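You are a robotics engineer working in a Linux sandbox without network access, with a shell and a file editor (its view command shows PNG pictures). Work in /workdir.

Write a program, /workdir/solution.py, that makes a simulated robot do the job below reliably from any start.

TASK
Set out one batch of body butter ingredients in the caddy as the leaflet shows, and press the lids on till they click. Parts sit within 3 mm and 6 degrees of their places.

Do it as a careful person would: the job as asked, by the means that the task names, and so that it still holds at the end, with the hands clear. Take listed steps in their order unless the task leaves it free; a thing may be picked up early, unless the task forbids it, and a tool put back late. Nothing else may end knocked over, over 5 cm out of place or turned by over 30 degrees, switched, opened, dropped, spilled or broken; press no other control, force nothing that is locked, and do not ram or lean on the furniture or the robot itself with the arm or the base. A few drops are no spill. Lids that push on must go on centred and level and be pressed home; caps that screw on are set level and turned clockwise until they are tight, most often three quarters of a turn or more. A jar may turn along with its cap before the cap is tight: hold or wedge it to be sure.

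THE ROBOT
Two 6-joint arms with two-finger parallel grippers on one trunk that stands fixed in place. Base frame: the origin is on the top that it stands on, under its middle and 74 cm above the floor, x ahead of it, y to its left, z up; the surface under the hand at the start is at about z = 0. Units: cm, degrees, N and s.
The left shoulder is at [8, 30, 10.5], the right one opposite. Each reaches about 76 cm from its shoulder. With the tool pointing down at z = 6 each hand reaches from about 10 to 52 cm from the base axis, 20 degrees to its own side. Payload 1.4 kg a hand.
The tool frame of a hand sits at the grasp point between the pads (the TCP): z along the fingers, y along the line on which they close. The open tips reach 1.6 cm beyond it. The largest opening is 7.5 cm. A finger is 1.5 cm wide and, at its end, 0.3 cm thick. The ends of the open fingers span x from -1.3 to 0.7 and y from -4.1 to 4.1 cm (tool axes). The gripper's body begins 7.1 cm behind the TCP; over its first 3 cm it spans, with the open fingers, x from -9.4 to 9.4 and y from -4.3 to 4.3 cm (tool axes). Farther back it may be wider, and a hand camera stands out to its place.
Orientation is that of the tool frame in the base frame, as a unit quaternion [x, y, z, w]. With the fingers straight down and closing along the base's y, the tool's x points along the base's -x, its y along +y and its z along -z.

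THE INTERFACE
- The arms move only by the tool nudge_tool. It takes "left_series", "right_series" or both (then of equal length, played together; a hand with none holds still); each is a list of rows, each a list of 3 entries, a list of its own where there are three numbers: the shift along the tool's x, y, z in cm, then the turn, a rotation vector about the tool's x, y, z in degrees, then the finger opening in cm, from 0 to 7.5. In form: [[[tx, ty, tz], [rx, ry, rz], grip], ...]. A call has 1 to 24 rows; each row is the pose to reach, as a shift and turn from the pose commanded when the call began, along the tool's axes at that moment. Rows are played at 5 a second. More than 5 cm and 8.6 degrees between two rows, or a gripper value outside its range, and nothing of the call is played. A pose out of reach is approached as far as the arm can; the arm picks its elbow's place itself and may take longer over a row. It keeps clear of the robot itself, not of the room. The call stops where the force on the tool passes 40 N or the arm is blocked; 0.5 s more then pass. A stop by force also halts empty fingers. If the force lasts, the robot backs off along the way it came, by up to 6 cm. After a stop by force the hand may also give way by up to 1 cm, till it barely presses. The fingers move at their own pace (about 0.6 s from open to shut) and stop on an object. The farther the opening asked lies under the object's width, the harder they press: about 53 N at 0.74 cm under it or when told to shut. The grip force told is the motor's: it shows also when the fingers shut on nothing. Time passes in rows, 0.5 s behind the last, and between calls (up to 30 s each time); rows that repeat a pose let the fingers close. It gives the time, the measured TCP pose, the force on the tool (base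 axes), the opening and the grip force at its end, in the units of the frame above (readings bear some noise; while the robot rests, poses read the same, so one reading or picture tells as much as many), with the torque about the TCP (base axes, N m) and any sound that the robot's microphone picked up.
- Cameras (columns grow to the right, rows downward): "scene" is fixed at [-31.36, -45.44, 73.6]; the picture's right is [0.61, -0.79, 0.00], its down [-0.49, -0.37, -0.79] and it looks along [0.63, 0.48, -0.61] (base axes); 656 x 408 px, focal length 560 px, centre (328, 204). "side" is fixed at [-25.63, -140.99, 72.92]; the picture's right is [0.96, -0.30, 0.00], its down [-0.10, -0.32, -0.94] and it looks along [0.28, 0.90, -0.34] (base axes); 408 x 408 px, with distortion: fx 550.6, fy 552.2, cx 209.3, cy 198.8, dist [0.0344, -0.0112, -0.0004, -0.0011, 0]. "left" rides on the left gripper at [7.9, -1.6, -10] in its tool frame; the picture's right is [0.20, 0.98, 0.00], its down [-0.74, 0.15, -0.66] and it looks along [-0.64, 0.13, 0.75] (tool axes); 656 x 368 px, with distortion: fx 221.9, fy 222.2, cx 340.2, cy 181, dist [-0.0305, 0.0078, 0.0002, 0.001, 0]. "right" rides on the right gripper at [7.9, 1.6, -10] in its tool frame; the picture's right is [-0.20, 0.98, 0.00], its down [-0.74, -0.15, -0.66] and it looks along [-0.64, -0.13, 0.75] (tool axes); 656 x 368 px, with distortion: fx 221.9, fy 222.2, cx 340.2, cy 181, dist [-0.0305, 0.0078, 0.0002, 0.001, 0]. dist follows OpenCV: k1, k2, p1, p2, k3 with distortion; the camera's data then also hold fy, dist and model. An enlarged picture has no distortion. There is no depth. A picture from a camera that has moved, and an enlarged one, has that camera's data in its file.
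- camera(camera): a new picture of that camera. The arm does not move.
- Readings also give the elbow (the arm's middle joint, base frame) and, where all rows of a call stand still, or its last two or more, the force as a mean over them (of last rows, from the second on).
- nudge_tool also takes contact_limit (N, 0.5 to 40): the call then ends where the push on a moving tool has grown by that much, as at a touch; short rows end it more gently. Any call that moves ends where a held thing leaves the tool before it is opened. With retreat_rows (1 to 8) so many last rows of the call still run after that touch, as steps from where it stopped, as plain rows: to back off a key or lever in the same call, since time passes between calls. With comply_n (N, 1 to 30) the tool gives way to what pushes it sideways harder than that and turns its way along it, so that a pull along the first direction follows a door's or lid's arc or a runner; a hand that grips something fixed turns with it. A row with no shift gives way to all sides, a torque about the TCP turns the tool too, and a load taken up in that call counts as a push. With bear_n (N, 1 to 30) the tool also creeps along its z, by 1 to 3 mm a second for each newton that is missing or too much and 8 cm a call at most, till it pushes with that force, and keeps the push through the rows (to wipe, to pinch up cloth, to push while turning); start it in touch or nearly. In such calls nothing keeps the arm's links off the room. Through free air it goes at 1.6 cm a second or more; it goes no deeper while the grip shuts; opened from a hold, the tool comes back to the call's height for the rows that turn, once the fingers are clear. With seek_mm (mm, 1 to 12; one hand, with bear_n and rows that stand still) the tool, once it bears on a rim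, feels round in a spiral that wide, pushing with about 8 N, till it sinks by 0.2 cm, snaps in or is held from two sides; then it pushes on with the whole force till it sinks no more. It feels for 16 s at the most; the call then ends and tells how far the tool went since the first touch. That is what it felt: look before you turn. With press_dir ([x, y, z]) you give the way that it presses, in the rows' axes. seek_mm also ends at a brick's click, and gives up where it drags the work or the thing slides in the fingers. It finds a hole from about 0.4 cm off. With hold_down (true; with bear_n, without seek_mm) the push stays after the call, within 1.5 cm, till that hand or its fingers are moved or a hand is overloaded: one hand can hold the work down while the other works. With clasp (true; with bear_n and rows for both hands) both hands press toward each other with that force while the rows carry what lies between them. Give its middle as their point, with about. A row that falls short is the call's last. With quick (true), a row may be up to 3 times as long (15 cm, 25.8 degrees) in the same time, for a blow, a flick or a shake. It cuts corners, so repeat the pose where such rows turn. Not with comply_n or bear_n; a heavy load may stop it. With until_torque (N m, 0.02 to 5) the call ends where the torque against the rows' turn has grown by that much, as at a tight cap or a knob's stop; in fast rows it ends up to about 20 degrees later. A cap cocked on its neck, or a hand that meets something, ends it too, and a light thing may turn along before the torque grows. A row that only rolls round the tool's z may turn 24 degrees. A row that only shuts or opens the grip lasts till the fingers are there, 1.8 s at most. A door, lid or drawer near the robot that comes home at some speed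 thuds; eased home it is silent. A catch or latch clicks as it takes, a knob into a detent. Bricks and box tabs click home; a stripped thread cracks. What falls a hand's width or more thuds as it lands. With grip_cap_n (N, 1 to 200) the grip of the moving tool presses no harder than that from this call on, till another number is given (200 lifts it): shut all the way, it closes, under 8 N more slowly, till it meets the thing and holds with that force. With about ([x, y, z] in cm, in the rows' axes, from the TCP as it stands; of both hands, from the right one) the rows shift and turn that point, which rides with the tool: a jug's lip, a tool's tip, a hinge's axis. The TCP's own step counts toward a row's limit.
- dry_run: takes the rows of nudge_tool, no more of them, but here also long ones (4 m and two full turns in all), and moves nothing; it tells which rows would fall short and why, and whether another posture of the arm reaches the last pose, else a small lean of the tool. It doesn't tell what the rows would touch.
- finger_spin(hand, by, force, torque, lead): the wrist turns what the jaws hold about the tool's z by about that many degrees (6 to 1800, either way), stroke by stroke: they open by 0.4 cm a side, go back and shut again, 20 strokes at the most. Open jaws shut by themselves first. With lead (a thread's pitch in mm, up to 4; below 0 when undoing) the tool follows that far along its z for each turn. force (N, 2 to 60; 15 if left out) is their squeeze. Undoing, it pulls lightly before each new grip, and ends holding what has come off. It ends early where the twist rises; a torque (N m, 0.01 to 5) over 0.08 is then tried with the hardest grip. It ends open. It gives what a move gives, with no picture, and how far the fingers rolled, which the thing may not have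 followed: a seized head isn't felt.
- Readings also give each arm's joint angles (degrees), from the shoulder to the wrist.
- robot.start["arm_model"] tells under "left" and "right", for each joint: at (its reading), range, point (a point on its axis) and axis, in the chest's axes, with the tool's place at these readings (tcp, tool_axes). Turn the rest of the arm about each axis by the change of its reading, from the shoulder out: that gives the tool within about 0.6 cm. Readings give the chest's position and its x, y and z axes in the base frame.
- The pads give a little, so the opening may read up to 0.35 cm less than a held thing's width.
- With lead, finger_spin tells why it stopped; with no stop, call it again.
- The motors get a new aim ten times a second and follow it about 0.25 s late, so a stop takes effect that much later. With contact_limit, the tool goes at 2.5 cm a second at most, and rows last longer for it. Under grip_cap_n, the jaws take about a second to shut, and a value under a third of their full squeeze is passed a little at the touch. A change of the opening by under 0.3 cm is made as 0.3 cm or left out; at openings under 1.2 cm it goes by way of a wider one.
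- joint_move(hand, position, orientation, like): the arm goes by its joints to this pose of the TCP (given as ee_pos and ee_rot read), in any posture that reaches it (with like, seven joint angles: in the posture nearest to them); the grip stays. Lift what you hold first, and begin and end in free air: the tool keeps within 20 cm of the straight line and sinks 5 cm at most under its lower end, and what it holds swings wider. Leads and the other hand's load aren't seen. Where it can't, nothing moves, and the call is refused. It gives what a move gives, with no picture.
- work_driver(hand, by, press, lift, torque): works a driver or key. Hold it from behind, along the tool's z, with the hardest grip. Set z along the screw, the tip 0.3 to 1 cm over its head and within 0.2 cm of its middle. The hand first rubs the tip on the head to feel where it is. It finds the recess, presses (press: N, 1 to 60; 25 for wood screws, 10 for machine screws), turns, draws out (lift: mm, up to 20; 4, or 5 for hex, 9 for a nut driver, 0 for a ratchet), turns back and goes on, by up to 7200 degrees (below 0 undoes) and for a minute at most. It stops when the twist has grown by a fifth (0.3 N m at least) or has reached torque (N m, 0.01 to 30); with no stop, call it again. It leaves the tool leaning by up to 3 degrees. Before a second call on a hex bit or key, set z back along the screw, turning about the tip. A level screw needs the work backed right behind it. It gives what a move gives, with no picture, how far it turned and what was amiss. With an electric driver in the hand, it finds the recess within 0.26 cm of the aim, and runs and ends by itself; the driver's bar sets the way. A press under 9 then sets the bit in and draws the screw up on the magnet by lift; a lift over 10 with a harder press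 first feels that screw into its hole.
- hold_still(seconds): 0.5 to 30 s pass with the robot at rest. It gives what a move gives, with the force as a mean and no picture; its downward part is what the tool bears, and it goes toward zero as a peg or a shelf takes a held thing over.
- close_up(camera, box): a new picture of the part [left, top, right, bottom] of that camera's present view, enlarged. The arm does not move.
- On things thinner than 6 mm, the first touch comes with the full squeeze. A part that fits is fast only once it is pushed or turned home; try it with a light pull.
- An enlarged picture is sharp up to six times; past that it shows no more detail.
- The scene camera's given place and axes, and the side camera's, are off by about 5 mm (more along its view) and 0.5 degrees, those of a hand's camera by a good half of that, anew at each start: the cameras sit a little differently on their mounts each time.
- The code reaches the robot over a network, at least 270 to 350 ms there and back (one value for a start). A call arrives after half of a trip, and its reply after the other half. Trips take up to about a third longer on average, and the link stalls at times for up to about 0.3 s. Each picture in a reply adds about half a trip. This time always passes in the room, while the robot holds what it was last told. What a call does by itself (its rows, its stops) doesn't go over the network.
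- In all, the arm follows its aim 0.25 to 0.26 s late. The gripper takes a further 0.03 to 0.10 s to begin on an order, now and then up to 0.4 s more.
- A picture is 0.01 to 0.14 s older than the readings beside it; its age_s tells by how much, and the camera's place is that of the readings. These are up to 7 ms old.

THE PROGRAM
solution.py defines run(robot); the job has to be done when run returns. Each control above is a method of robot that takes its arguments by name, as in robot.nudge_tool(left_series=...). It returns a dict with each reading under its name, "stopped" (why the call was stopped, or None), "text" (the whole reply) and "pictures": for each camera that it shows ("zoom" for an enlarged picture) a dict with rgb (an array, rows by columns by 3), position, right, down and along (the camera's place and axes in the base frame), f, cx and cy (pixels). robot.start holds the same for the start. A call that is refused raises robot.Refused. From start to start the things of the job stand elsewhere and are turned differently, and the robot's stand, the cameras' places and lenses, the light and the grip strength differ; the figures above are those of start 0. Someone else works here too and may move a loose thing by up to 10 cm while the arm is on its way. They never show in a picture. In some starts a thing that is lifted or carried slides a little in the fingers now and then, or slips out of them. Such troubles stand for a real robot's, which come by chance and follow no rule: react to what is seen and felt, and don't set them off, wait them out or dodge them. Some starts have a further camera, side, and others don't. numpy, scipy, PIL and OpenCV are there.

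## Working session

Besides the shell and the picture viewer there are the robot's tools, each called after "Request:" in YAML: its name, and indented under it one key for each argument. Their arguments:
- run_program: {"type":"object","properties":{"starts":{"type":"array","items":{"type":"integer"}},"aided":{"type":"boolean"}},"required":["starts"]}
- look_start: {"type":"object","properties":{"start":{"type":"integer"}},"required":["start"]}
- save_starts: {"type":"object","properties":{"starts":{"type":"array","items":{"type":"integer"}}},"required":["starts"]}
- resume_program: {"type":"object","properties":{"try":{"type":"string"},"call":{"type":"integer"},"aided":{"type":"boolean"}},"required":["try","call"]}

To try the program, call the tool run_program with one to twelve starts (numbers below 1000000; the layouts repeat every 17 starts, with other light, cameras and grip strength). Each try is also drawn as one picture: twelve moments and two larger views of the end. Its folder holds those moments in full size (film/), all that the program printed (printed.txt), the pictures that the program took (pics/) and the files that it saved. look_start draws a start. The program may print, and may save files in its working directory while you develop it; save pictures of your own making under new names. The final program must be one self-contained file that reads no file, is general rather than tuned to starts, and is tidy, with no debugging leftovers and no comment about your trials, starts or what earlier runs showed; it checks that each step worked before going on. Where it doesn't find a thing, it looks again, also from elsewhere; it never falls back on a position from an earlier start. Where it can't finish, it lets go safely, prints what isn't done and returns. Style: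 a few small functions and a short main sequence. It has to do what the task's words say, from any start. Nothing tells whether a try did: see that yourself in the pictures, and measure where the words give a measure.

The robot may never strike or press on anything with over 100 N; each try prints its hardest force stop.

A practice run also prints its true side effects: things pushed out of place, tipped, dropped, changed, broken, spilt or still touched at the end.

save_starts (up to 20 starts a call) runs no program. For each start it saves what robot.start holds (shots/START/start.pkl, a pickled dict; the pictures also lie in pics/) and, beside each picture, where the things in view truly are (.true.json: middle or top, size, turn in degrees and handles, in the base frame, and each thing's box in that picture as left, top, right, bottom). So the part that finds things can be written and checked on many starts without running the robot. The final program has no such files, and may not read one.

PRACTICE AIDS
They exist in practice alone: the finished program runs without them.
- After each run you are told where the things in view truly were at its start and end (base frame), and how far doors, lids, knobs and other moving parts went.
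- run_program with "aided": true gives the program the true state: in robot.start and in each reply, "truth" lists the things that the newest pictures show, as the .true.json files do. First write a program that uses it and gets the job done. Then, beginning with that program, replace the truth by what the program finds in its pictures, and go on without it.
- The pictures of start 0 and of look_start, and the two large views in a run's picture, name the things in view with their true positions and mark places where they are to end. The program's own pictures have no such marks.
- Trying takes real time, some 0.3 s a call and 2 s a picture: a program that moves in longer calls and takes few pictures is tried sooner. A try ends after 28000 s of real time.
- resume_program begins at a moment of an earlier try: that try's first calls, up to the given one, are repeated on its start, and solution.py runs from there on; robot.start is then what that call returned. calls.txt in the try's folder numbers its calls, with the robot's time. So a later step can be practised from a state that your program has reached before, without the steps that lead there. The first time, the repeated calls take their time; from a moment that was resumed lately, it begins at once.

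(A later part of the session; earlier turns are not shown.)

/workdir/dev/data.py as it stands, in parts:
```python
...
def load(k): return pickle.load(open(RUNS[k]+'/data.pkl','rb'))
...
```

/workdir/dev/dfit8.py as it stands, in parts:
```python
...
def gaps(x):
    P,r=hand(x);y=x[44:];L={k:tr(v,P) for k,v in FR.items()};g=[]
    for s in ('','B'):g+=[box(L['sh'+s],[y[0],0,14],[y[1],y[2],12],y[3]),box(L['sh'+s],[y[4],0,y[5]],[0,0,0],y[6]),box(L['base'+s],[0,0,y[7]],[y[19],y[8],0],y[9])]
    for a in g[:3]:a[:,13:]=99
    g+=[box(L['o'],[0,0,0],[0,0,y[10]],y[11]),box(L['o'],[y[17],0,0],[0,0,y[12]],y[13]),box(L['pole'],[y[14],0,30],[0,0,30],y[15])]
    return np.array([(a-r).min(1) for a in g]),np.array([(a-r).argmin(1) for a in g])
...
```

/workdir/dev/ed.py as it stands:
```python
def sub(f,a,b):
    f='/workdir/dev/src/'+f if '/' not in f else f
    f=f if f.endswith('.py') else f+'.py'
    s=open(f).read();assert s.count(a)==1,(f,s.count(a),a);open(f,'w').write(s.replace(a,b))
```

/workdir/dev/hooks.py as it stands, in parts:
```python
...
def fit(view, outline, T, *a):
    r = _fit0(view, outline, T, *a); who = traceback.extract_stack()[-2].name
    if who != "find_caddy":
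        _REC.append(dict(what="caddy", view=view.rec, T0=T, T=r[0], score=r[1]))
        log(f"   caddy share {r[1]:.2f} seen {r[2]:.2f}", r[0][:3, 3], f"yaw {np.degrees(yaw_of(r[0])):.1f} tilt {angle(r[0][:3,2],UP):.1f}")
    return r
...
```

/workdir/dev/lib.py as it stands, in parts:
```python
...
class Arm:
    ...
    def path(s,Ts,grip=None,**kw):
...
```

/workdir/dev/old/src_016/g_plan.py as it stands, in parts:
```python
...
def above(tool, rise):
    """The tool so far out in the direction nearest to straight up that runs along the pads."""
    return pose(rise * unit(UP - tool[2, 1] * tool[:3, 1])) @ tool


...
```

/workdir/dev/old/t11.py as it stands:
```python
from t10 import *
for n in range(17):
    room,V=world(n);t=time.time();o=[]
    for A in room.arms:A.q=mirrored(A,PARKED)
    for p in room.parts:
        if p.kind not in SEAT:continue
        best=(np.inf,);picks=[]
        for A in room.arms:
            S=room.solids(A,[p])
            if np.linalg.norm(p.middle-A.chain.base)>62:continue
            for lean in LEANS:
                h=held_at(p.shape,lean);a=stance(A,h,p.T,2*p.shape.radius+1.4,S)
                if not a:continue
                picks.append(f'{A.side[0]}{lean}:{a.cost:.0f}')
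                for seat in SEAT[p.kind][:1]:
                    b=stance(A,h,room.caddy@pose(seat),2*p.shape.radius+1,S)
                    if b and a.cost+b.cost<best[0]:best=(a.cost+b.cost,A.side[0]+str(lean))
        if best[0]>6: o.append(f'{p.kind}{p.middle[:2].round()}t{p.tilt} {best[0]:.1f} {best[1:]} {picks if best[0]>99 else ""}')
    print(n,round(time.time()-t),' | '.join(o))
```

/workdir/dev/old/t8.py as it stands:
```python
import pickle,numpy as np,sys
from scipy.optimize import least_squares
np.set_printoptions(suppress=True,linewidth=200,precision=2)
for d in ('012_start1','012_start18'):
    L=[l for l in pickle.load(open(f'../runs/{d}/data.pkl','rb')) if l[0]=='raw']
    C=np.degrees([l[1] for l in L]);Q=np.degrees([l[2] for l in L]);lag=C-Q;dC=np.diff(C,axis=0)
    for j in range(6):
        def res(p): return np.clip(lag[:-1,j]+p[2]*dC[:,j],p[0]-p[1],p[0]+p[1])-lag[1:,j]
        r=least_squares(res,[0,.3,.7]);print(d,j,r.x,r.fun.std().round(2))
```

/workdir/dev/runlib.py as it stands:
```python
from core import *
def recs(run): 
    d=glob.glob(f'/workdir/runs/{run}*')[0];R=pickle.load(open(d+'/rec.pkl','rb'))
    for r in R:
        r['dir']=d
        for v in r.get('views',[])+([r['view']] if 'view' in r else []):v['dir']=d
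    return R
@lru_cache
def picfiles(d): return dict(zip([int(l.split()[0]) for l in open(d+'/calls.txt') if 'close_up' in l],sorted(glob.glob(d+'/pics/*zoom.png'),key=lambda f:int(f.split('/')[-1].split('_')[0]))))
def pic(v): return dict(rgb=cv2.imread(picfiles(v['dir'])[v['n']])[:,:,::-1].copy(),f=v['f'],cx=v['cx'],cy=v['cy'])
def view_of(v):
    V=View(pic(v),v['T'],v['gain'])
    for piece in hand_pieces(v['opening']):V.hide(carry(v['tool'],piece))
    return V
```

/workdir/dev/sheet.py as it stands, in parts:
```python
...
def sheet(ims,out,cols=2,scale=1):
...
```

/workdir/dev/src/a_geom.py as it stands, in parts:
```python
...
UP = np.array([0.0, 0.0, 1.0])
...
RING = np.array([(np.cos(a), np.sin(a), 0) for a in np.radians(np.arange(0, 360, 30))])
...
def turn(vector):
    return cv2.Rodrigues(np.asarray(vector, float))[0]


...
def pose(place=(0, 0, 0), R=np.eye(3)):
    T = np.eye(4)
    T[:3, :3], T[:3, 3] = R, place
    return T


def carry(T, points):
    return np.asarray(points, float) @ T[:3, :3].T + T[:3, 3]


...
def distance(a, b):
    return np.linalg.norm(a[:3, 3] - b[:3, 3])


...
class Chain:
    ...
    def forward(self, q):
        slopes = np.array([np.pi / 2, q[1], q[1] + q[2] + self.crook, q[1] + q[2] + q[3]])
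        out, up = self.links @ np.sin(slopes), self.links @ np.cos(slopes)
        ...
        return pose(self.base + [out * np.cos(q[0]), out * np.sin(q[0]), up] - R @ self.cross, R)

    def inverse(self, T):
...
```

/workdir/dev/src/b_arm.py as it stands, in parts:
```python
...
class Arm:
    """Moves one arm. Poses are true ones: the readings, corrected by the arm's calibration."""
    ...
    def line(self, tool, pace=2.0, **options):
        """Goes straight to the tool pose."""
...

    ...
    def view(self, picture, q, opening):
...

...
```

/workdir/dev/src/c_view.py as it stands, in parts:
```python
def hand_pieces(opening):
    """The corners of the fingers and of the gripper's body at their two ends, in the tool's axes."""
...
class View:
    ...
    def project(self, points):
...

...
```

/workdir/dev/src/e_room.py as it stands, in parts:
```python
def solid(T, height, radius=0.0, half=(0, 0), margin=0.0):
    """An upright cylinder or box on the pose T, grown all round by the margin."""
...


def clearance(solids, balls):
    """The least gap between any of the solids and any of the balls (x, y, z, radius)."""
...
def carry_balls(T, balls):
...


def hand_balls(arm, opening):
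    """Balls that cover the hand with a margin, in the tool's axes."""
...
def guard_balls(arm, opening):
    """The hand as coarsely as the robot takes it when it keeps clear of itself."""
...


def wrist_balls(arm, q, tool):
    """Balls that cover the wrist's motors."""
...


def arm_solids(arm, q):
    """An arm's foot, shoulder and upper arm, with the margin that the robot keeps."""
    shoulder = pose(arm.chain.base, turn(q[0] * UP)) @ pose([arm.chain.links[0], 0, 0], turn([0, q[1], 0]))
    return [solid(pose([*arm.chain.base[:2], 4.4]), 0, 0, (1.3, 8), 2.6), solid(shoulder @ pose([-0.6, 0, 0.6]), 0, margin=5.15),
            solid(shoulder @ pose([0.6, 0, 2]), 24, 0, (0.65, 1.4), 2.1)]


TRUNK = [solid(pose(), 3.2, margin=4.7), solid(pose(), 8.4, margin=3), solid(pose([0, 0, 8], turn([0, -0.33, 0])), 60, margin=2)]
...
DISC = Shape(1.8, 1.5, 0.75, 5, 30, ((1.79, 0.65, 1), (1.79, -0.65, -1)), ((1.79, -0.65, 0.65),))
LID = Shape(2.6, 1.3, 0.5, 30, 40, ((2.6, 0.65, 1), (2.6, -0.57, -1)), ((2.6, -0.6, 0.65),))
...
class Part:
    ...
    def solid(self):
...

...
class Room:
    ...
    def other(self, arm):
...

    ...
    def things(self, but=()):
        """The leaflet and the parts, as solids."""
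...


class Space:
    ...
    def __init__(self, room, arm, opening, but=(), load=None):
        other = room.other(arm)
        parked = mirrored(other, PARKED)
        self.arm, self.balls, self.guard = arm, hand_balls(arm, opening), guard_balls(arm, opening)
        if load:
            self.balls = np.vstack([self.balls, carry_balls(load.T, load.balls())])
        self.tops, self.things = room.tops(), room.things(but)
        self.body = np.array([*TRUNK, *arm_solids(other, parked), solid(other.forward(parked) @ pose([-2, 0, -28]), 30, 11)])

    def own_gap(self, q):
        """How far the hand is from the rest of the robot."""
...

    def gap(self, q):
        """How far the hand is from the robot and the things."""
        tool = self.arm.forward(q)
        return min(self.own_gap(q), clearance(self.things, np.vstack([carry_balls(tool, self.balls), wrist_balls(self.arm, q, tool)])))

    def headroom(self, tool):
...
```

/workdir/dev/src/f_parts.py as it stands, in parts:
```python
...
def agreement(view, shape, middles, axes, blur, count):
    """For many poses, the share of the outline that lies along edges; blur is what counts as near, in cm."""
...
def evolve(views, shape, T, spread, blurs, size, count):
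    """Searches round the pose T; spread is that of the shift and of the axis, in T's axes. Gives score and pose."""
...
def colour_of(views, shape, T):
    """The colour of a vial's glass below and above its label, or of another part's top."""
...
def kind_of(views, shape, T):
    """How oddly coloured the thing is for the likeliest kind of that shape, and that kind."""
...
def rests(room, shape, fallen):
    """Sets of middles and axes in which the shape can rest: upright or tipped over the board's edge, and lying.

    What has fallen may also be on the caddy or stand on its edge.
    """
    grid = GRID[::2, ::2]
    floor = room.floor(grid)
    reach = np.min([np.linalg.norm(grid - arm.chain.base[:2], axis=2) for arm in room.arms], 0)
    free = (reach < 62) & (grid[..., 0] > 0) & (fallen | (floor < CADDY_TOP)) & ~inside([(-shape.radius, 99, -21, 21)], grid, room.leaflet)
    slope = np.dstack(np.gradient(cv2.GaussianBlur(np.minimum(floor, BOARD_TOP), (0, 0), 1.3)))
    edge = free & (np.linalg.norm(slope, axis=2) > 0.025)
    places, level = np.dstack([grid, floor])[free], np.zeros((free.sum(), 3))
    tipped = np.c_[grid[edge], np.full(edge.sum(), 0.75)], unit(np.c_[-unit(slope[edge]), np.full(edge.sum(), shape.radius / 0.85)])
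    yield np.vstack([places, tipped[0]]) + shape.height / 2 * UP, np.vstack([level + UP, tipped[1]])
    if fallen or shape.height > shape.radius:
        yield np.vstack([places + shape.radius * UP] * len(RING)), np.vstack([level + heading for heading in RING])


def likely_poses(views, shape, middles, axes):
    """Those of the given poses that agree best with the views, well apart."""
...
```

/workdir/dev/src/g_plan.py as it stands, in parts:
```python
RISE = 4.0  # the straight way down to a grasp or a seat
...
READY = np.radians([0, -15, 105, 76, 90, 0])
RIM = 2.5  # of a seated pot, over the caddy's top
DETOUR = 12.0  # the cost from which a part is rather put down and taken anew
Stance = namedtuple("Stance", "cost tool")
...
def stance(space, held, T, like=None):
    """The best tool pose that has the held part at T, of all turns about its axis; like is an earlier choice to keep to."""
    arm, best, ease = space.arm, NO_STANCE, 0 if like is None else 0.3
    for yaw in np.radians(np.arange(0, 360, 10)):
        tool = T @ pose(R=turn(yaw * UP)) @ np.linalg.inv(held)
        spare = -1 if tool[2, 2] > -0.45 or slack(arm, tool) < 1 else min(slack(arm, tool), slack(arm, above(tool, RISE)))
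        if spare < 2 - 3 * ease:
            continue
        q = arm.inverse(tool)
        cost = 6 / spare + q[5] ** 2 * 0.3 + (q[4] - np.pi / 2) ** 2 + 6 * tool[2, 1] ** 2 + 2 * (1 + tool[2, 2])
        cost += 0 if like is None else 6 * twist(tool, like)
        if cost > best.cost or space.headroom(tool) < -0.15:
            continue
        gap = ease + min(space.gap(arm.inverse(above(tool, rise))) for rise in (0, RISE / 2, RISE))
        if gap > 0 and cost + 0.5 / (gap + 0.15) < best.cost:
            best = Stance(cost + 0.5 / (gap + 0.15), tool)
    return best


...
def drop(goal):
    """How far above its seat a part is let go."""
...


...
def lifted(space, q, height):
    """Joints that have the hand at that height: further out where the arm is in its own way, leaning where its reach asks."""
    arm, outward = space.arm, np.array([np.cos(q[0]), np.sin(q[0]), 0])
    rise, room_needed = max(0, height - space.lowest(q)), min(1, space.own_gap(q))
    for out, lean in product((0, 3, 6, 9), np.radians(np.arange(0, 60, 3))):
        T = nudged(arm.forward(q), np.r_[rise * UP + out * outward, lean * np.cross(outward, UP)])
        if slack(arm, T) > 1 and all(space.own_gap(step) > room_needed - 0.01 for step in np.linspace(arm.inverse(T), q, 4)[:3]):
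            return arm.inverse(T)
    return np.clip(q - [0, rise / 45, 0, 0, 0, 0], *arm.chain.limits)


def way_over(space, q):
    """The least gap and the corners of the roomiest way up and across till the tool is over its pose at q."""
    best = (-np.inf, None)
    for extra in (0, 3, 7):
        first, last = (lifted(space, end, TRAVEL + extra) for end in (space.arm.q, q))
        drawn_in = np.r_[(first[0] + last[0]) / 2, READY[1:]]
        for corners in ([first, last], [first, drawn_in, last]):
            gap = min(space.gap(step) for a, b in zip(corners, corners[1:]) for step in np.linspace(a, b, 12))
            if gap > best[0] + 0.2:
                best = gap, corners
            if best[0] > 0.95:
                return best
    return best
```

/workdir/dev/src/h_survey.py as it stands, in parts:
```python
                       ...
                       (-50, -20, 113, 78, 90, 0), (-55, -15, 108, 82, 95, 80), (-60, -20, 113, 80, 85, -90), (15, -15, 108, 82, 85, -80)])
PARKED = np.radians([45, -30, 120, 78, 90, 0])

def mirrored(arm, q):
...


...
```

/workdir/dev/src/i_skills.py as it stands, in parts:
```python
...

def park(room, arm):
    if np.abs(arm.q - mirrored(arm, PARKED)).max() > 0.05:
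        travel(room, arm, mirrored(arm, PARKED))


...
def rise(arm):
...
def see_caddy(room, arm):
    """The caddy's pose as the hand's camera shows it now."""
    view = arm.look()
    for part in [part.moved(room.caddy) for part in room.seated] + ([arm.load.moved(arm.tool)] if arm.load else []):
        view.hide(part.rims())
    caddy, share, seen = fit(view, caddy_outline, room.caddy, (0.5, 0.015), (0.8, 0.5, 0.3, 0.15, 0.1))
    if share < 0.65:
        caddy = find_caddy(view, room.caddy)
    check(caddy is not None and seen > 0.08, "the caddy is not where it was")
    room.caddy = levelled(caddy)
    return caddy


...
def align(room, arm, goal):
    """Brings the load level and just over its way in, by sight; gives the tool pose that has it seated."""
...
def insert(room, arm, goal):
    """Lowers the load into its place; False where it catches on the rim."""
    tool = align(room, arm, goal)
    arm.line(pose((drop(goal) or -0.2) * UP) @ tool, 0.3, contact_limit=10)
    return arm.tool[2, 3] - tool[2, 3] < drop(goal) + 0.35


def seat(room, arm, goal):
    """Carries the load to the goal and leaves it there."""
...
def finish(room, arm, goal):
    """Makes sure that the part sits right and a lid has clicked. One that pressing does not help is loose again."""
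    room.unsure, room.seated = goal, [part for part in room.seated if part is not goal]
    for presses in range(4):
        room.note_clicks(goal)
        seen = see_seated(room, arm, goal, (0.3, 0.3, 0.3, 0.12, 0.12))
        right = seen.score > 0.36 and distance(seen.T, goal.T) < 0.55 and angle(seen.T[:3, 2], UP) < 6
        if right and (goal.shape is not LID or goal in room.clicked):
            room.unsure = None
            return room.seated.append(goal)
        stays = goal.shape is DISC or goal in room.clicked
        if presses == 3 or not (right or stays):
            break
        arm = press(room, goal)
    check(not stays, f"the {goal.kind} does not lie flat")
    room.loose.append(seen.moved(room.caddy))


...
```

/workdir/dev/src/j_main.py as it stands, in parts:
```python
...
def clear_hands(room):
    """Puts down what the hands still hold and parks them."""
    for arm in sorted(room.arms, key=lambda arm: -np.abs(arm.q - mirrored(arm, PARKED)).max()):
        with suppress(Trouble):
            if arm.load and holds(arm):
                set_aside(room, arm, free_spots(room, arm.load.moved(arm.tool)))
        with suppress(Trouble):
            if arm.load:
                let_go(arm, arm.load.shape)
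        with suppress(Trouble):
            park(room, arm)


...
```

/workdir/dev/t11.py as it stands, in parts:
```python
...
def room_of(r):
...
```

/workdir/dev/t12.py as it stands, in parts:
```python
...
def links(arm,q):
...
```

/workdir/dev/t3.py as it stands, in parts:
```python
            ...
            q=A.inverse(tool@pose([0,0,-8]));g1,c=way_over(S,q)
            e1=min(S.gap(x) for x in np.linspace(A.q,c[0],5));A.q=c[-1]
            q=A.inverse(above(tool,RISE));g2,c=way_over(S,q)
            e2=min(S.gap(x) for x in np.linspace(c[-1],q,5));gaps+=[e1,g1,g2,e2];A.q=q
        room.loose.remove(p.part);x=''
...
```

```bash
cd /workdir/dev; cat > t13.py <<'E'
from dfit import *
G=collections.defaultdict(list)
qp=np.radians([-45,-30,120,78,90,0])
body=np.array([*TRUNK,*arm_solids(B,qp)])
for T,op,why,own in D:
    if why=='free':continue
    q=A.chain.inverse(T);h=carry_balls(T,guard_balls(A,op));w=np.vstack([h,wrist_balls(A,q,T)])
    S=[(s,h) for s in arm_solids(A,q)]+[(s,w) for s in body]
    g=[clearance(s[None],b) for s,b in S];k=int(np.argmin(g));bi=int(np.argmin([clearance(S[k][0][None],x[None]) for x in S[k][1]]))
    G[k,bi%5 if bi<10 else bi].append(g[k])
for k in sorted(G):print(k,len(G[k]),np.percentile(G[k],[0,10,50,90,100]))
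E
python t13.py; python - <<'E'
import json,glob
for n in range(17):
    T=json.load(open(glob.glob(f'/workdir/shots/{n}/pics/*scene.true.json')[0]))
    T=T if isinstance(T,list) else T.get('things',T)
    print(n,[ (t['name'][:7],t['centre'][:2]) for t in T if 'caddy' in t['name'] or 'towel' in t['name']], 'ymax',max(t['centre'][1] for t in T if 'centre' in t),'ymin',min(t['centre'][1] for t in T if 'centre' in t))
E
```

```text
(0, 0) 145 [-1.38 -0.65 -0.04  0.68  1.4 ]
(0, 1) 67 [-0.74 -0.44 -0.07  0.63  1.43]
(0, 2) 20 [-0.86 -0.48  0.    0.79  1.11]
(0, 3) 42 [-0.77 -0.47 -0.04  0.34  0.6 ]
(0, 4) 41 [-2.19 -0.53  0.    0.4   0.92]
(0, 10) 8 [-0.65 -0.65 -0.27  0.22  0.28]
(1, 0) 4 [-0.15 -0.01  0.43  0.59  0.62]
(1, 1) 13 [-0.71 -0.63 -0.17  0.18  0.54]
(1, 2) 1 [-0.27 -0.27 -0.27 -0.27 -0.27]
(1, 3) 220 [-0.81 -0.47 -0.06  0.3   1.06]
(1, 4) 32 [-0.69 -0.55  0.01  0.44  0.77]
(1, 10) 151 [-0.95 -0.54 -0.08  0.29  0.98]
(1, 11) 12 [-0.23 -0.2   0.13  0.32  0.33]
(2, 10) 322 [-1.02 -0.6  -0.03  0.5   1.23]
(3, 0) 18 [-0.81 -0.61 -0.1   0.65  1.09]
(3, 1) 4 [0.44 0.46 0.53 0.57 0.59]
(3, 3) 17 [-0.59 -0.46 -0.    0.26  0.66]
(3, 4) 24 [-0.67 -0.46  0.04  0.4   0.64]
(3, 10) 41 [-1.25 -0.86 -0.13  0.48  0.7 ]
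(3, 13) 1 [-0.33 -0.33 -0.33 -0.33 -0.33]
(4, 0) 1 [-0.9 -0.9 -0.9 -0.9 -0.9]
(4, 1) 2 [-0.24 -0.23 -0.18 -0.14 -0.13]
(4, 3) 19 [-0.83 -0.58 -0.32  0.16  0.39]
(4, 4) 34 [-1.05 -0.7  -0.09  0.36  0.87]
(4, 10) 54 [-0.84 -0.57 -0.23  0.13  0.35]
(4, 11) 1 [-0.11 -0.11 -0.11 -0.11 -0.11]
(4, 12) 7 [-0.5  -0.32 -0.17  0.16  0.32]
(4, 13) 1 [-0.7 -0.7 -0.7 -0.7 -0.7]
(5, 2) 1 [-0.02 -0.02 -0.02 -0.02 -0.02]
(5, 3) 1 [0.17 0.17 0.17 0.17 0.17]
(5, 4) 16 [-0.4  -0.35 -0.04  0.61  0.71]
(5, 10) 76 [-0.72 -0.37 -0.1   0.31  2.34]
(5, 11) 3 [-0.34 -0.28 -0.05  0.02  0.03]
(5, 12) 4 [-0.43 -0.34 -0.14 -0.05 -0.01]
(5, 13) 13 [-1.02 -0.91 -0.53  0.04  0.15]
(6, 0) 19 [-1.44 -0.77  0.19  0.63  1.15]
(6, 1) 11 [-0.18 -0.13  0.25  1.    1.21]
(6, 2) 23 [-0.72 -0.47 -0.02  0.44  0.6 ]
(6, 3) 8 [-0.22 -0.01  0.25  0.49  0.6 ]
(6, 4) 4 [-0.62 -0.44  0.1   0.23  0.23]
(6, 10) 4 [-0.45 -0.32  0.08  0.23  0.25]
(7, 0) 1 [-0.42 -0.42 -0.42 -0.42 -0.42]
(7, 2) 1 [-0.79 -0.79 -0.79 -0.79 -0.79]
(7, 3) 4 [-0.08 -0.    0.19  0.43  0.53]
(7, 4) 19 [-1.13 -0.36 -0.08  0.56  0.68]
(8, 4) 20 [-0.63 -0.6  -0.06  0.79  2.89]
(8, 10) 4 [-0.2  -0.14  0.01  0.15  0.2 ]
(8, 13) 77 [-1.16 -0.83 -0.42  0.71  3.43]
(8, 14) 2 [-1.02 -0.91 -0.47 -0.03  0.08]
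0 [('ingredi', [35.6, 19.0]), ('guest t', [29.6, -30.3])] ymax 51.3 ymin -30.3
1 [('ingredi', [35.6, -1.0])] ymax 28.1 ymin -31.2
2 [('ingredi', [35.6, -1.0])] ymax 27.9 ymin -33.7
3 [('ingredi', [36.8, 1.4]), ('guest t', [29.6, -50.3])] ymax 32.8 ymin -50.3
4 [('ingredi', [35.6, 29.0]), ('guest t', [29.6, -20.3])] ymax 63.1 ymin -20.3
5 [('ingredi', [35.6, 1.1])] ymax 31.8 ymin -34.6
6 [('ingredi', [35.6, -1.0])] ymax 31.0 ymin -34.5
7 [('ingredi', [35.6, 9.0])] ymax 40.7 ymin -23.0
8 [('ingredi', [35.6, -1.0])] ymax 31.3 ymin -33.0
9 [('ingredi', [35.6, -1.0])] ymax 33.1 ymin -33.6
10 [('ingredi', [35.6, 4.0])] ymax 36.2 ymin -29.5
11 [('ingredi', [35.6, -1.0])] ymax 33.1 ymin -32.1
12 [('ingredi', [33.5, 7.4])] ymax 36.8 ymin -28.9
13 [('ingredi', [33.3, 1.4])] ymax 32.8 ymin -35.0
14 [('ingredi', [35.6, 9.0])] ymax 42.9 ymin -24.5
15 [('ingredi', [35.6, 9.0])] ymax 43.0 ymin -23.8
16 [('ingredi', [35.6, 29.0]), ('guest t', [29.6, -20.3])] ymax 59.8 ymin -20.3
```

```bash
cd /workdir/runs; for w in inspect pick see_load; do for k in lid pot beeswax shea coconut lavender tea; do echo -n "$w $k: "; cat 01[6-9]*/log.txt | grep "sight/$w $k" | sed 's/.*sight.[a-z_]* [a-z ]* \(0\.[0-9]*\) .*/\1/' | sort | head -9 | tr '\n' ' '; echo; done; done; grep -H "caddy share 0.[0-8]" 01[6-9]*/log.txt | cut -c1-140
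```

```text
inspect lid: 0.39 0.46 0.53 0.55 0.60 0.60 0.62 0.62 0.64 
inspect pot: 0.59 0.62 0.62 0.65 0.66 0.67 0.67 0.67 0.67 
inspect beeswax: 0.78 0.80 0.81 0.81 
inspect shea: 0.79 0.83 0.83 0.83 0.84 0.84 0.84 0.85 0.86 
inspect coconut: 0.74 0.82 0.83 0.85 0.85 0.86 0.86 0.86 0.87 
inspect lavender: 0.46 0.48 0.51 0.53 0.55 0.60 0.69 
inspect tea: 0.48 0.56 0.59 0.63 0.63 
pick lid: 0.46 0.49 0.50 0.50 0.50 0.50 0.51 0.52 0.55 
pick pot: 0.03 0.10 0.10 0.43 0.45 0.54 0.54 0.54 0.54 
pick beeswax: 0.68 0.70 0.71 0.72 0.73 0.73 0.73 0.73 0.74 
pick shea: 0.73 0.76 0.77 0.77 0.77 0.78 0.79 0.79 0.80 
pick coconut: 0.05 0.70 0.75 0.79 0.79 0.80 0.80 0.80 0.82 
pick lavender: 0.39 0.40 0.41 0.42 0.45 0.46 0.46 0.47 0.47 
pick tea: 0.42 0.45 0.46 0.48 0.50 0.51 0.51 0.52 0.54 
see_load lid: 0.39 0.41 0.41 0.41 0.42 0.42 0.42 0.42 0.43 
see_load pot: 0.37 0.37 0.39 0.40 0.40 0.41 0.41 0.42 0.42 
see_load beeswax: 0.42 0.47 0.47 0.47 0.48 0.48 0.48 0.49 0.49 
see_load shea: 0.51 0.54 0.55 0.58 0.59 0.59 0.61 0.61 0.63 
see_load coconut: 0.34 0.35 0.37 0.37 0.37 0.40 0.40 0.40 0.40 
see_load lavender: 0.35 0.37 0.40 0.46 0.47 0.49 0.49 0.50 0.51 
see_load tea: 0.41 0.42 0.43 0.43 0.44 0.44 0.45 0.46 0.48 
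016_start138/log.txt:[217 431s]    caddy share 0.00 seen 0.00 [35.52 -0.68  3.5 ] yaw -90.3 tilt 0.0
016_start139/log.txt:[130 229s]    caddy share 0.89 seen 0.74 [37.35  1.3   3.76] yaw 92.4 tilt 0.9
016_start139/log.txt:[135 234s]    caddy share 0.89 seen 0.75 [37.27  1.21  3.72] yaw 92.5 tilt 0.8
016_start139/log.txt:[154 263s]    caddy share 0.81 seen 0.95 [37.15  1.23  3.61] yaw 92.1 tilt 0.6
016_start139/log.txt:[158 268s]    caddy share 0.78 seen 0.75 [37.26  1.41  3.66] yaw 92.2 tilt 0.9
016_start139/log.txt:[213 391s]    caddy share 0.84 seen 0.95 [36.85  1.6   3.69] yaw 92.3 tilt 0.5
016_start139/log.txt:[217 396s]    caddy share 0.77 seen 0.76 [36.97  1.5   3.75] yaw 92.3 tilt 0.7
016_start142/log.txt:[344 546s]    caddy share 0.22 seen 0.44 [35.26 -0.7   3.79] yaw -89.8 tilt 0.2
016_start150/log.txt:[407 655s]    caddy share 0.76 seen 1.00 [35.63  9.12  3.45] yaw -90.1 tilt 0.5
016_start150/log.txt:[460 770s]    caddy share 0.76 seen 1.00 [35.47  9.    3.51] yaw -90.3 tilt 0.5
016_start150/log.txt:[513 887s]    caddy share 0.82 seen 1.00 [35.71  8.95  3.64] yaw -90.5 tilt 0.3
016_start150/log.txt:[517 893s]    caddy share 0.89 seen 0.89 [35.65  9.04  3.68] yaw -90.5 tilt 0.3
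016_start150/log.txt:[522 899s]    caddy share 0.88 seen 0.90 [35.62  9.09  3.59] yaw -90.4 tilt 0.5
016_start150/log.txt:[527 906s]    caddy share 0.87 seen 0.93 [35.6   9.09  3.6 ] yaw -90.3 tilt 0.4
016_start150/log.txt:[541 930s]    caddy share 0.79 seen 1.00 [35.52  9.1   3.49] yaw -90.1 tilt 0.5
018_start174/log.txt:[289 589s]    caddy share 0.87 seen 0.29 [35.92 29.11  3.49] yaw -90.2 tilt 0.6
018_start174/log.txt:[636 1187s]    caddy share 0.89 seen 0.51 [35.94 28.97  3.62] yaw -90.1 tilt 0.3
018_start174/log.txt:[698 1309s]    caddy share 0.74 seen 0.60 [35.73 28.8   3.74] yaw -91.0 tilt 0.5
018_start174/log.txt:[716 1336s]    caddy share 0.88 seen 0.34 [35.32 29.08  3.95] yaw -90.7 tilt 0.8
019_start195/log.txt:[645 1192s]    caddy share 0.86 seen 0.58 [35.51 -0.8   3.44] yaw -90.2 tilt 0.6
019_start195/log.txt:[650 1198s]    caddy share 0.85 seen 0.60 [35.44 -0.65  3.47] yaw -89.9 tilt 0.5
019_start195/log.txt:[654 1203s]    caddy share 0.83 seen 0.54 [35.41 -0.58  3.41] yaw -90.1 tilt 0.4
019_start195/log.txt:[664 1218s]    caddy share 0.88 seen 0.68 [35.39 -0.61  3.44] yaw -90.1 tilt 0.2
019_start198/log.txt:[629 1208s]    caddy share 0.69 seen 0.83 [35.72 -0.14  3.51] yaw -89.8 tilt 0.4
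019_start198/log.txt:[642 1233s]    caddy share 0.70 seen 0.89 [35.59 -0.23  3.51] yaw -90.1 tilt 0.5
019_start198/log.txt:[646 1238s]    caddy share 0.71 seen 0.86 [35.57 -0.24  3.5 ] yaw -90.1 tilt 0.4
019_start198/log.txt:[657 1258s]    caddy share 0.69 seen 0.89 [35.6  -0.27  3.52] yaw -90.1 tilt 0.5
019_start198/log.txt:[661 1265s]    caddy share 0.71 seen 0.85 [35.65 -0.22  3.5 ] yaw -89.9 tilt 0.3
019_start198/log.txt:[672 1286s]    caddy share 0.72 seen 0.88 [35.64 -0.24  3.51] yaw -90.1 tilt 0.4
```

```bash
cd /workdir/dev; cp -r src old/src_019; cat > /tmp/e.py <<'E'
import sys; sys.path.insert(0,'/workdir/dev')
from ed import sub
sub('src/h_survey.py','PARKED = np.radians([45, -30, 120, 78, 90, 0])','PARKED = np.radians([45, -10, 103, 80, 90, 0])')
sub('src/e_room.py','''        self.body = np.array([*TRUNK, *arm_solids(other, parked), solid(other.forward(parked) @ pose([-2, 0, -28]), 30, 11)])
''','''        elbow = solid(shoulder_pose(other, parked) @ pose(other.chain.links[1] * UP), 0, margin=7.5)
        self.body = np.array([*TRUNK, *arm_solids(other, parked), elbow, solid(other.forward(parked) @ pose([-2, 0, -28]), 30, 11)])
''')
sub('src/e_room.py','''def arm_solids(arm, q):
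    """An arm's foot, shoulder and upper arm, with the margin that the robot keeps."""
    shoulder = pose(arm.chain.base, turn(q[0] * UP)) @ pose([arm.chain.links[0], 0, 0], turn([0, q[1], 0]))
''','''def shoulder_pose(arm, q):
    return pose(arm.chain.base, turn(q[0] * UP)) @ pose([arm.chain.links[0], 0, 0], turn([0, q[1], 0]))


def arm_solids(arm, q):
    """An arm's foot, shoulder and upper arm, with the margin that the robot keeps."""
    shoulder = shoulder_pose(arm, q)
''')
sub('src/e_room.py','''    def gap(self, q):
        """How far the hand is from the robot and the things."""
        tool = self.arm.forward(q)
        return min(self.own_gap(q), clearance(self.things, np.vstack([carry_balls(tool, self.balls), wrist_balls(self.arm, q, tool)])))
''','''    def gaps(self, way):
        """How far the hand keeps from the robot, and from the things, at all these joint angles."""
        hands = [np.vstack([carry_balls(T, self.balls), wrist_balls(self.arm, q, T)]) for q in way for T in [self.arm.forward(q)]]
        return min(map(self.own_gap, way)), clearance(self.things, np.vstack(hands))
''')
sub('src/g_plan.py','''        gap = ease + min(space.gap(arm.inverse(above(tool, rise))) for rise in (0, RISE / 2, RISE))
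        if gap > 0 and cost + 0.5 / (gap + 0.15) < best.cost:
            best = Stance(cost + 0.5 / (gap + 0.15), tool)
''','''        own, gap = np.add(space.gaps([arm.inverse(above(tool, rise)) for rise in (0, RISE / 2, RISE)]), ease)
        if min(own, gap) > 0:
            best = min(best, Stance(cost + 2 * max(0, SHY - own) + 0.5 / (gap + 0.15), tool), key=cost_of)
''')
sub('src/g_plan.py','''DETOUR = 12.0''','''SHY = 1.7  # the gap to the robot itself that is surely allowed
DETOUR = 12.0''')
sub('src/g_plan.py','min(1, space.own_gap(q))','min(SHY, space.own_gap(q))')
sub('src/g_plan.py','''            gap = min(space.gap(step) for a, b in zip(corners, corners[1:]) for step in np.linspace(a, b, 12))
''','''            own, gap = space.gaps(np.vstack([np.linspace(a, b, 16) for a, b in zip(corners, corners[1:])]))
            gap = min(gap, own + 1 - SHY)
''')
sub('src/f_parts.py','''    What has fallen may also be on the caddy or stand on its edge.''','''    What has fallen may also be on the caddy, stand on its edge or lean on something.''')
sub('src/f_parts.py','''    if fallen or shape.height > shape.radius:
        yield np.vstack([places + shape.radius * UP] * len(RING)), np.vstack([level + heading for heading in RING])
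''','''    for tilt in np.radians([35, 90] if fallen else [90] if shape.height > shape.radius else []):
        middles = places + (shape.radius * np.sin(tilt) + shape.height / 2 * np.cos(tilt)) * UP
        yield np.vstack([middles] * len(RING)), np.vstack([level + heading * np.sin(tilt) + UP * np.cos(tilt) for heading in RING])
''')
sub('src/i_skills.py','''    caddy, share, seen = fit(view, caddy_outline, room.caddy, (0.5, 0.015), (0.8, 0.5, 0.3, 0.15, 0.1))
''','''    guesses = [room.caddy] + [room.caddy @ pose(0.8 * way) for way in RING[::3]]
    near, *others = (fit(view, caddy_outline, guess, (0.5, 0.015), (0.8, 0.5, 0.3, 0.15, 0.1)) for guess in guesses)
    caddy, share, seen = max(near, *others, key=lambda found: found[1] + 0.05 * (found is near))
''')
sub('src/i_skills.py','''        right = seen.score > 0.36 and''','''        right = seen.score > (0.5 if goal.shape is LID else 0.33) and''')
sub('src/i_skills.py','''    tool = align(room, arm, goal)
    arm.line(pose((drop(goal) or -0.2) * UP) @ tool, 0.3, contact_limit=10)
    return arm.tool[2, 3] - tool[2, 3] < drop(goal) + 0.35
''','''    tool = align(room, arm, goal)
    tips = carry(tool, hand_pieces(arm.opening)[:2, 0].reshape(-1, 3))[:, 2].min()
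    short = max(drop(goal), room.caddy[2, 3] + RIM - tips) if goal.shape is DISC else 0
    arm.line(pose((short or -0.2) * UP) @ tool, 0.3, contact_limit=10)
    return arm.tool[2, 3] - tool[2, 3] < short + 0.35
''')
sub('src/j_main.py','''    for arm in sorted(room.arms, key=lambda arm: -np.abs(arm.q - mirrored(arm, PARKED)).max()):
''','''    for arm in (arm for arm in room.arms if not parked(arm)):
        rise(arm)
''')
sub('src/i_skills.py','''def park(room, arm):
    if np.abs(arm.q - mirrored(arm, PARKED)).max() > 0.05:
''','''def parked(arm):
    return np.abs(arm.q - mirrored(arm, PARKED)).max() < 0.05


def park(room, arm):
    if not parked(arm):
''')
sub('t3.py','e1=min(S.gap(x) for x in np.linspace(A.q,c[0],5))','e1=min(S.gaps(np.linspace(A.q,c[0],5)))')
sub('t3.py','e2=min(S.gap(x) for x in np.linspace(c[-1],q,5))','e2=min(S.gaps(np.linspace(c[-1],q,5)))')
E
python /tmp/e.py; python - <<'E'
from core import *
import types
st=pickle.load(open('/workdir/shots/0/start.pkl','rb'));A=Arm(types.SimpleNamespace(start=st),'left')
for q in (PARKED,np.radians([45,-30,120,78,90,0]),READY):T=A.forward(q);print(T[:3,3],T[:3,2],carry(T,hand_balls(A,7.5)[:,:3]).max(0))
E
(python t3.py 0 1 2 3 4 5 6 7 8 > /tmp/a.txt &  python t3.py 9 10 11 12 13 14 15 16 > /tmp/b.txt; wait; cat /tmp/a.txt /tmp/b.txt)
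```

```text
[20.68 44.7  16.82] [ 0.09  0.09 -0.99] [31.22 55.24 34.23]
[15.89 39.91 14.94] [ 0.15  0.15 -0.98] [26.   50.02 32.48]
[27.21 30.02 17.61] [ 0.24  0.   -0.97] [35.   36.27 35.17]Traceback (most recent call last):
  File "/tmp/e.py", line 77, in <module>
    sub('t3.py','e1=min(S.gap(x) for x in np.linspace(A.q,c[0],5))','e1=min(S.gaps(np.linspace(A.q,c[0],5)))')
    ~~~^^^^^^^^^^^^^^^^^^^^^^^^^^^^^^^^^^^^^^^^^^^^^^^^^^^^^^^^^^^^^^^^^^^^^^^^^^^^^^^^^^^^^^^^^^^^^^^^^^^^^^^
  File "/workdir/dev/ed.py", line 4, in sub
    s=open(f).read();assert s.count(a)==1,(f,s.count(a),a);open(f,'w').write(s.replace(a,b))
      ~~~~^^^
FileNotFoundError: [Errno 2] No such file or directory: '/workdir/dev/src/t3.py'
Traceback (most recent call last):
  File "/workdir/dev/t3.py", line 22, in <module>
    e1=min(S.gap(x) for x in np.linspace(A.q,c[0],5));A.q=c[-1]
  File "/workdir/dev/t3.py", line 22, in <genexpr>
    e1=min(S.gap(x) for x in np.linspace(A.q,c[0],5));A.q=c[-1]
           ^^^^^
AttributeError: 'Space' object has no attribute 'gap'. Did you mean: 'gaps'?
Traceback (most recent call last):
  File "/workdir/dev/t3.py", line 22, in <module>
    e1=min(S.gap(x) for x in np.linspace(A.q,c[0],5));A.q=c[-1]
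  File "/workdir/dev/t3.py", line 22, in <genexpr>
    e1=min(S.gap(x) for x in np.linspace(A.q,c[0],5));A.q=c[-1]
           ^^^^^
AttributeError: 'Space' object has no attribute 'gap'. Did you mean: 'gaps'?
```

```bash
cd /workdir/dev; sed -i 's/e1=min(S.gap(x) for x in np.linspace(A.q,c\[0\],5))/e1=min(S.gaps(np.linspace(A.q,c[0],5)))/; s/e2=min(S.gap(x) for x in np.linspace(c\[-1\],q,5))/e2=min(S.gaps(np.linspace(c[-1],q,5)))/' t3.py; (python t3.py 0 1 2 3 4 5 6 7 8 > /tmp/a.txt &  python t3.py 9 10 11 12 13 14 15 16 > /tmp/b.txt; wait; cat /tmp/a.txt /tmp/b.txt)
```

```text
0 9s pot:l10:1 pot:l10:2 pot:r30:3 bee:l20:1 she:l20:1 she:l20:1 coc:l20:1 coc:l-20:2 lid:l10:1/l5 lid:l20:1/l5 lid:r30:2/l10 lav:l10:1 tea:l10:1
1 8s pot:r20:1 pot:r20:1 pot:r-30:3 bee:l20:1 she:l20:1 she:l20:1 coc:l30:1 coc:r30:3 lid:r20:1/r5 lid:r20:1/r15 lid:r40:2/l10 lav:l20:1 tea:r20:1
2 9s pot:r10:1 pot:r20:1 pot:l30:2 bee:l20:1 she:l20:1 she:l20:1 coc:r20:1 coc:l30:1 lid:r20:1/r15 lid:r20:1/r10 lid:r30:1/l10 tea:r10:1 lav:l20:1
3 9s pot:r10:1 pot:r20:1 pot:r20:1 bee:l20:2 she:l10:1 she:l20:1 coc:l10:1 coc:l10:2 lid:r20:1/l5 lid:r20:1/l0 lid:r0:2/r0 tea:l20:1 lav:r20:1
4 19s pot:l10:1 pot:l20:1 pot:l10:2 bee:l30:3 she:l10:1 she:l20:1 coc:l10:1 coc:l20:1 lid:l10:1/l5 lid:l20:1/l5 lid:l40:2/l5 tea:r-90:19>[22.  8.  2.][ 0.7 -0.7  0. ] tea:r60:4>[37.  8.  5.][ 0. -0.  1.] tea:l20:1 lav:r-50:10>[22.  2.  5.][ 0. -0.  1.] lav:l20:1
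5 9s pot:r20:1 pot:r20:1 pot:r-20:2 bee:l20:1 she:l10:1 she:l20:1 coc:l10:1 coc:l10:2 lid:r10:1/r0 lid:r20:1/l5 lid:r30:1/l0 tea:l20:1 lav:r10:1
6 13s pot:r10:1 pot:r20:1 pot:r20:2 bee:l20:1 she:l20:1 she:l20:1 coc:r20:1 coc:l30:1 lid:r20:1/r10 lid:r30:1/l10 lid:r-20:4/r5 tea:r10:1 lav:l60:7>[ 22. -10.   5.][ 0. -0.  1.] lav:l20:1
7 9s pot:l20:1 pot:r-20:2 pot:r30:2 bee:l10:1 she:l20:1 she:l20:1 coc:l20:1 coc:l10:2 lid:l10:1/l0 lid:r20:1/l15 lid:r30:1/l5 tea:r20:1 lav:l10:1
8 9s pot:r10:1 pot:r30:1 pot:r20:2 bee:l20:1 she:l20:1 she:l20:1 coc:r30:1 coc:l30:1 lid:r20:1/r15 lid:r30:1/l10 lid:r-20:3/r10 tea:r10:1 lav:l20:1
9 8s pot:r20:1 pot:r30:1 pot:r10:1 bee:l20:1 she:l20:1 she:l20:1 coc:r20:1 coc:l30:1 lid:r20:1/l15 lid:r20:1/r10 lid:r30:2/l10 tea:r20:1 lav:r20:1
10 9s pot:r10:1 pot:l30:1 pot:r20:1 bee:l10:1 she:l20:1 she:l20:1 coc:l20:1 coc:l-30:5 lid:r20:1/r10 lid:r20:1/l10 lid:l-40:6/l5 tea:r20:1 lav:l10:1
11 8s pot:r10:1 pot:r20:1 pot:r20:1 bee:l20:1 she:l20:1 she:l20:1 coc:r10:1 coc:l30:2 lid:r20:1/r10 lid:r10:1/r5 lid:r30:2/l10 tea:r10:1 lav:l20:1
12 9s pot:r20:1 pot:l20:1 pot:r20:1 bee:l10:1 she:l10:1 she:l10:1 coc:l10:1 coc:l10:1 lid:r10:1/r5 lid:r20:1/l0 lid:r30:1/l0 tea:l20:1 lav:r20:1
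13 9s pot:r20:1 pot:r30:1 pot:r20:2 bee:l20:1 she:l20:1 she:l20:1 coc:r20:1 coc:l30:1 lid:r20:1/l10 lid:r30:1/l5 lid:r-20:2/r5 tea:r10:1 lav:l20:1
14 9s pot:l20:1 pot:r20:1 pot:l30:2 bee:l20:1 she:l20:1 she:l20:1 coc:l30:1 coc:l-30:3 lid:l20:1/l5 lid:r20:1/r15 lid:r30:2/l10 lav:l10:1 tea:l20:1
15 14s pot:l10:1 pot:l20:1 pot:r20:1 bee:l10:1 she:l10:1 she:l20:1 coc:l20:1 coc:l-65:8s0.5>[22. 30.  3.][-0.  -0.5  0.9] coc:l20:1 lid:r20:1/l10 lid:r30:1/l5 lid:l30:2/l0 lav:l10:1 tea:l20:1
16 9s pot:l10:1 pot:l20:1 pot:l10:1 bee:l10:1 she:l10:1 she:l20:1 coc:l10:1 coc:l30:1 lid:l10:1/l0 lid:l20:1/l0 lid:l40:2/l0 lav:l10:1 tea:l-10:2
```

```bash
cd /workdir/dev; time python t11.py 019_start195 019_start198 | cut -c1-330
```

```text
195 7s seated 0 new [] gone [] | lid 0.19 [ 24.6 -48.1   2.2] 43; coconut oil 0.19 [47.  -0.2  1.6] 32; pot 0.18 [39.2 -1.1  4.9] 2; pot 0.18 [ 41.7 -10.1   6.6] 42
195 13s seated 0 new [] gone [] | coconut oil 0.22 [31.1 -6.6  4.5] 74; coconut oil 0.22 [33.2  0.1  5.1] 42; pot 0.19 [39.2 -1.   4.9] 1; coconut oil 0.18 [ 47.1 -19.    2.7] 32
195 7s seated 6 new [] gone [] | lid 0.23 [47.2 -9.6  3.1] 44; pot 0.22 [ 61.5 -21.9   2.2] 33; coconut oil 0.22 [31.2  4.9  4.8] 102; lid 0.20 [50.8 19.9  2.7] 80
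195 10s seated 8 new ['lid 0.24 [ 64.5 -26.9   2.2] 30'] gone [] | coconut oil 0.28 [31.2 -4.2  4.4] 109; pot 0.18 [30.2  4.9  5.8] 100; lid 0.18 [ 50.1 -22.    2.8] 88; coconut oil 0.17 [47.2  8.3  3. ] 48
195 10s seated 10 new ['lid 0.24 [ 64.6 -26.9   2. ] 30'] gone [] | coconut oil 0.22 [36.2 -3.1  5.4] 34; coconut oil 0.18 [ 49.7 -21.8   1.8] 81; lid 0.17 [ 21.3 -61.2   1.5] 39; coconut oil 0.17 [47.3  5.   1.6] 32
195 10s seated 10 new [] gone ['lid 0.24 [36.5 -3.6  5.8]'] | lid 0.23 [36.5 -3.6  5.8] 95; coconut oil 0.22 [47.3  9.5  2.7] 48; coconut oil 0.19 [36.1 -3.1  5.1] 28; coconut oil 0.17 [47.3 14.6  2.8] 47
195 8s seated 10 new [] gone [] | pot 0.23 [ 60.1 -26.3   3.1] 29; coconut oil 0.20 [36.2 -3.1  5.2] 31; lid 0.18 [36.6 -3.5  5.9] 76; coconut oil 0.17 [33.4 -8.9  4.9] 41
195 8s seated 10 new [] gone [] | lid 0.20 [36.4 -3.8  5.8] 81; pot 0.16 [ 22.8 -48.6   2.3] 91; pot 0.15 [ 16.1 -69.3   2.5] 91; pot 0.15 [ 22.7 -48.3   2.9] 44
195 9s seated 10 new ['lid 0.26 [36.9 -3.3  5.4] 76'] gone [] | lid 0.20 [ 24.1 -48.5   2.1] 88; pot 0.19 [ 23.1 -48.7   2.1] 88; coconut oil 0.18 [50.4 19.3  1.9] 87; lid 0.17 [49.7 20.   3. ] 88
195 9s seated 10 new [] gone [] | coconut oil 0.22 [47.4  9.2  2.7] 48; coconut oil 0.22 [47.1 12.4  3. ] 47; coconut oil 0.19 [36.2 -3.   5.3] 30; lid 0.17 [49.9 19.8  2.7] 81
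195 8s seated 10 new [] gone [] | pot 0.22 [ 60.5 -22.1   2.8] 33; lid 0.21 [36.7 -3.6  5.7] 99; coconut oil 0.20 [36.3 -3.   5.3] 29; coconut oil 0.20 [47.3  2.9  1.4] 31
195 9s seated 10 new [] gone [] | coconut oil 0.22 [31.2 -6.7  4.3] 110; lid 0.22 [36.6 -3.6  5.8] 79; lid 0.19 [ 50.8 -21.9   2.8] 84; lid 0.16 [ 46.2 -19.8   3.2] 31
195 9s seated 10 new [] gone [] | coconut oil 0.19 [47.4 17.   2.7] 45; lid 0.19 [ 46.7 -18.3   3.3] 42; lid 0.18 [46.5 16.1  2.9] 34; coconut oil 0.18 [ 50.3 -21.5   2. ] 87
198 11s seated 0 new [] gone [] | lid 0.22 [40.   0.4  5.5] 31; pot 0.21 [42.4 -7.5  6.6] 42; clove 0.17 [42.4 -8.9  7. ] 36; coconut oil 0.17 [40.9 -1.1  5.4] 32
198 16s seated 0 new [] gone [] | lid 0.23 [46.9 -7.2  3.7] 36; lid 0.21 [33.6 -2.   5. ] 37; coconut oil 0.21 [ 47.3 -11.8   2.7] 34; coconut oil 0.19 [47.7 12.7  2.4] 38
198 11s seated 4 new [] gone [] | clove 0.22 [ 47.6 -12.3   4.8] 58; pot 0.21 [ 61.2 -21.3   2.2] 94; coconut oil 0.19 [47.6 16.   2.6] 41; coconut oil 0.18 [48.1 20.   2.1] 40
198 11s seated 6 new [] gone [] | coconut oil 0.20 [48.1 18.   2.2] 40; coconut oil 0.18 [47.9 21.9  2.6] 38; coconut oil 0.18 [47.3 -2.5  2.5] 43; coconut oil 0.18 [ 47.6 -11.8   2.4] 37
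198 10s seated 8 new [] gone [] | coconut oil 0.20 [47.9  0.4  1.9] 44; coconut oil 0.18 [47.4 -2.3  2.4] 44; coconut oil 0.18 [ 47.3 -16.6   2.7] 38; coconut oil 0.18 [47.8 20.2  2.2] 43
198 8s seated 10 new [] gone [] | coconut oil 0.25 [31.   2.1  4.7] 111; pot 0.18 [ 47.5 -14.2   3.6] 37; pot 0.18 [ 23.7 -47.    3.4] 41; lid 0.18 [33.1 -3.   5.3] 42
198 5s seated 11 new [] gone [] | coconut oil 0.19 [47.8 20.2  2.4] 41; coconut oil 0.17 [47.5 12.5  2.5] 40; coconut oil 0.17 [48.3 -1.4  1.5] 43; coconut oil 0.16 [48.2  5.2  1.7] 43
real	5m32.903s
user	8m47.679s
sys	0m1.734s
```

```bash
cd /workdir/dev; cat > t14.py <<'E'
from t11 import *
from t8 import dr
R=recs('019_start195');S=[r for r in R if r['what']=='survey'];r=S[6]
T=[x for x in R if x['what']=='inspect' and x['view']['n']==1011][0]['T'];T[:3,3]=[36.9,-3.2,5.5]
V=[view_of(v) for v in r['views']];ims=[]
worth=np.array([view.worth(carry(T, 2.5 * np.vstack([np.eye(3), -np.eye(3)]))).mean() for view in V])
near=[V[k] for k in np.argsort(-worth)[:6]]
s,T2=evolve(near, LID, T, (0.2, 0.2, 0.2, 0.05, 0.05), np.geomspace(0.3, 0.1, 12), 80, 8);print(s,T2[:3,3],T2[:3,2],kind_of(near[:4],LID,T2),colour_of(near[:4],LID,T2),worth)
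for v in near:
    u=v.project(T[:3,3]).astype(int);im=np.nan_to_num(v.rgb).clip(0,255).astype(np.uint8)
    im=cv2.copyMakeBorder(im,50,50,50,50,0)[u[1]:u[1]+100,u[0]:u[0]+100];ims.append(cv2.resize(im,None,fx=3,fy=3,interpolation=cv2.INTER_CUBIC))
    print(agreement(v,LID,T2[None,:3,3],T2[None,:3,2],.1,8),end=' ')
sheet(ims,'/workdir/v/a.png',3)
room=room_of(r)
for poses in rests(room,LID,True):print([ (x[:3,3].round(1).tolist(),x[:3,2].round(1).tolist()) for x in likely_poses(V,LID,*poses) if distance(x,T)<3])
E
python t14.py
```

```text
0.5574502391020971 [37.   -3.23  5.41] [-0.4  -0.38  0.83] (np.float64(0.34187199160953763), 'lid') [169.19 178.23 187.49] [0.   0.   0.21 1.   0.56 0.8  0.94 0.   0.   0.   0.66 1.   0.75 0.27 0.83 0.  ]
[0.47] [0.76] [0.69] [0.33] [0.56] [0.53] [([38.0, -2.2, 4.2], [0.0, -0.0, 1.0])]
[([37.2, -3.0, 5.5], [-0.5, -0.3, 0.8])]
[([36.4, -3.8, 6.1], [-0.9, -0.5, 0.0])]
```

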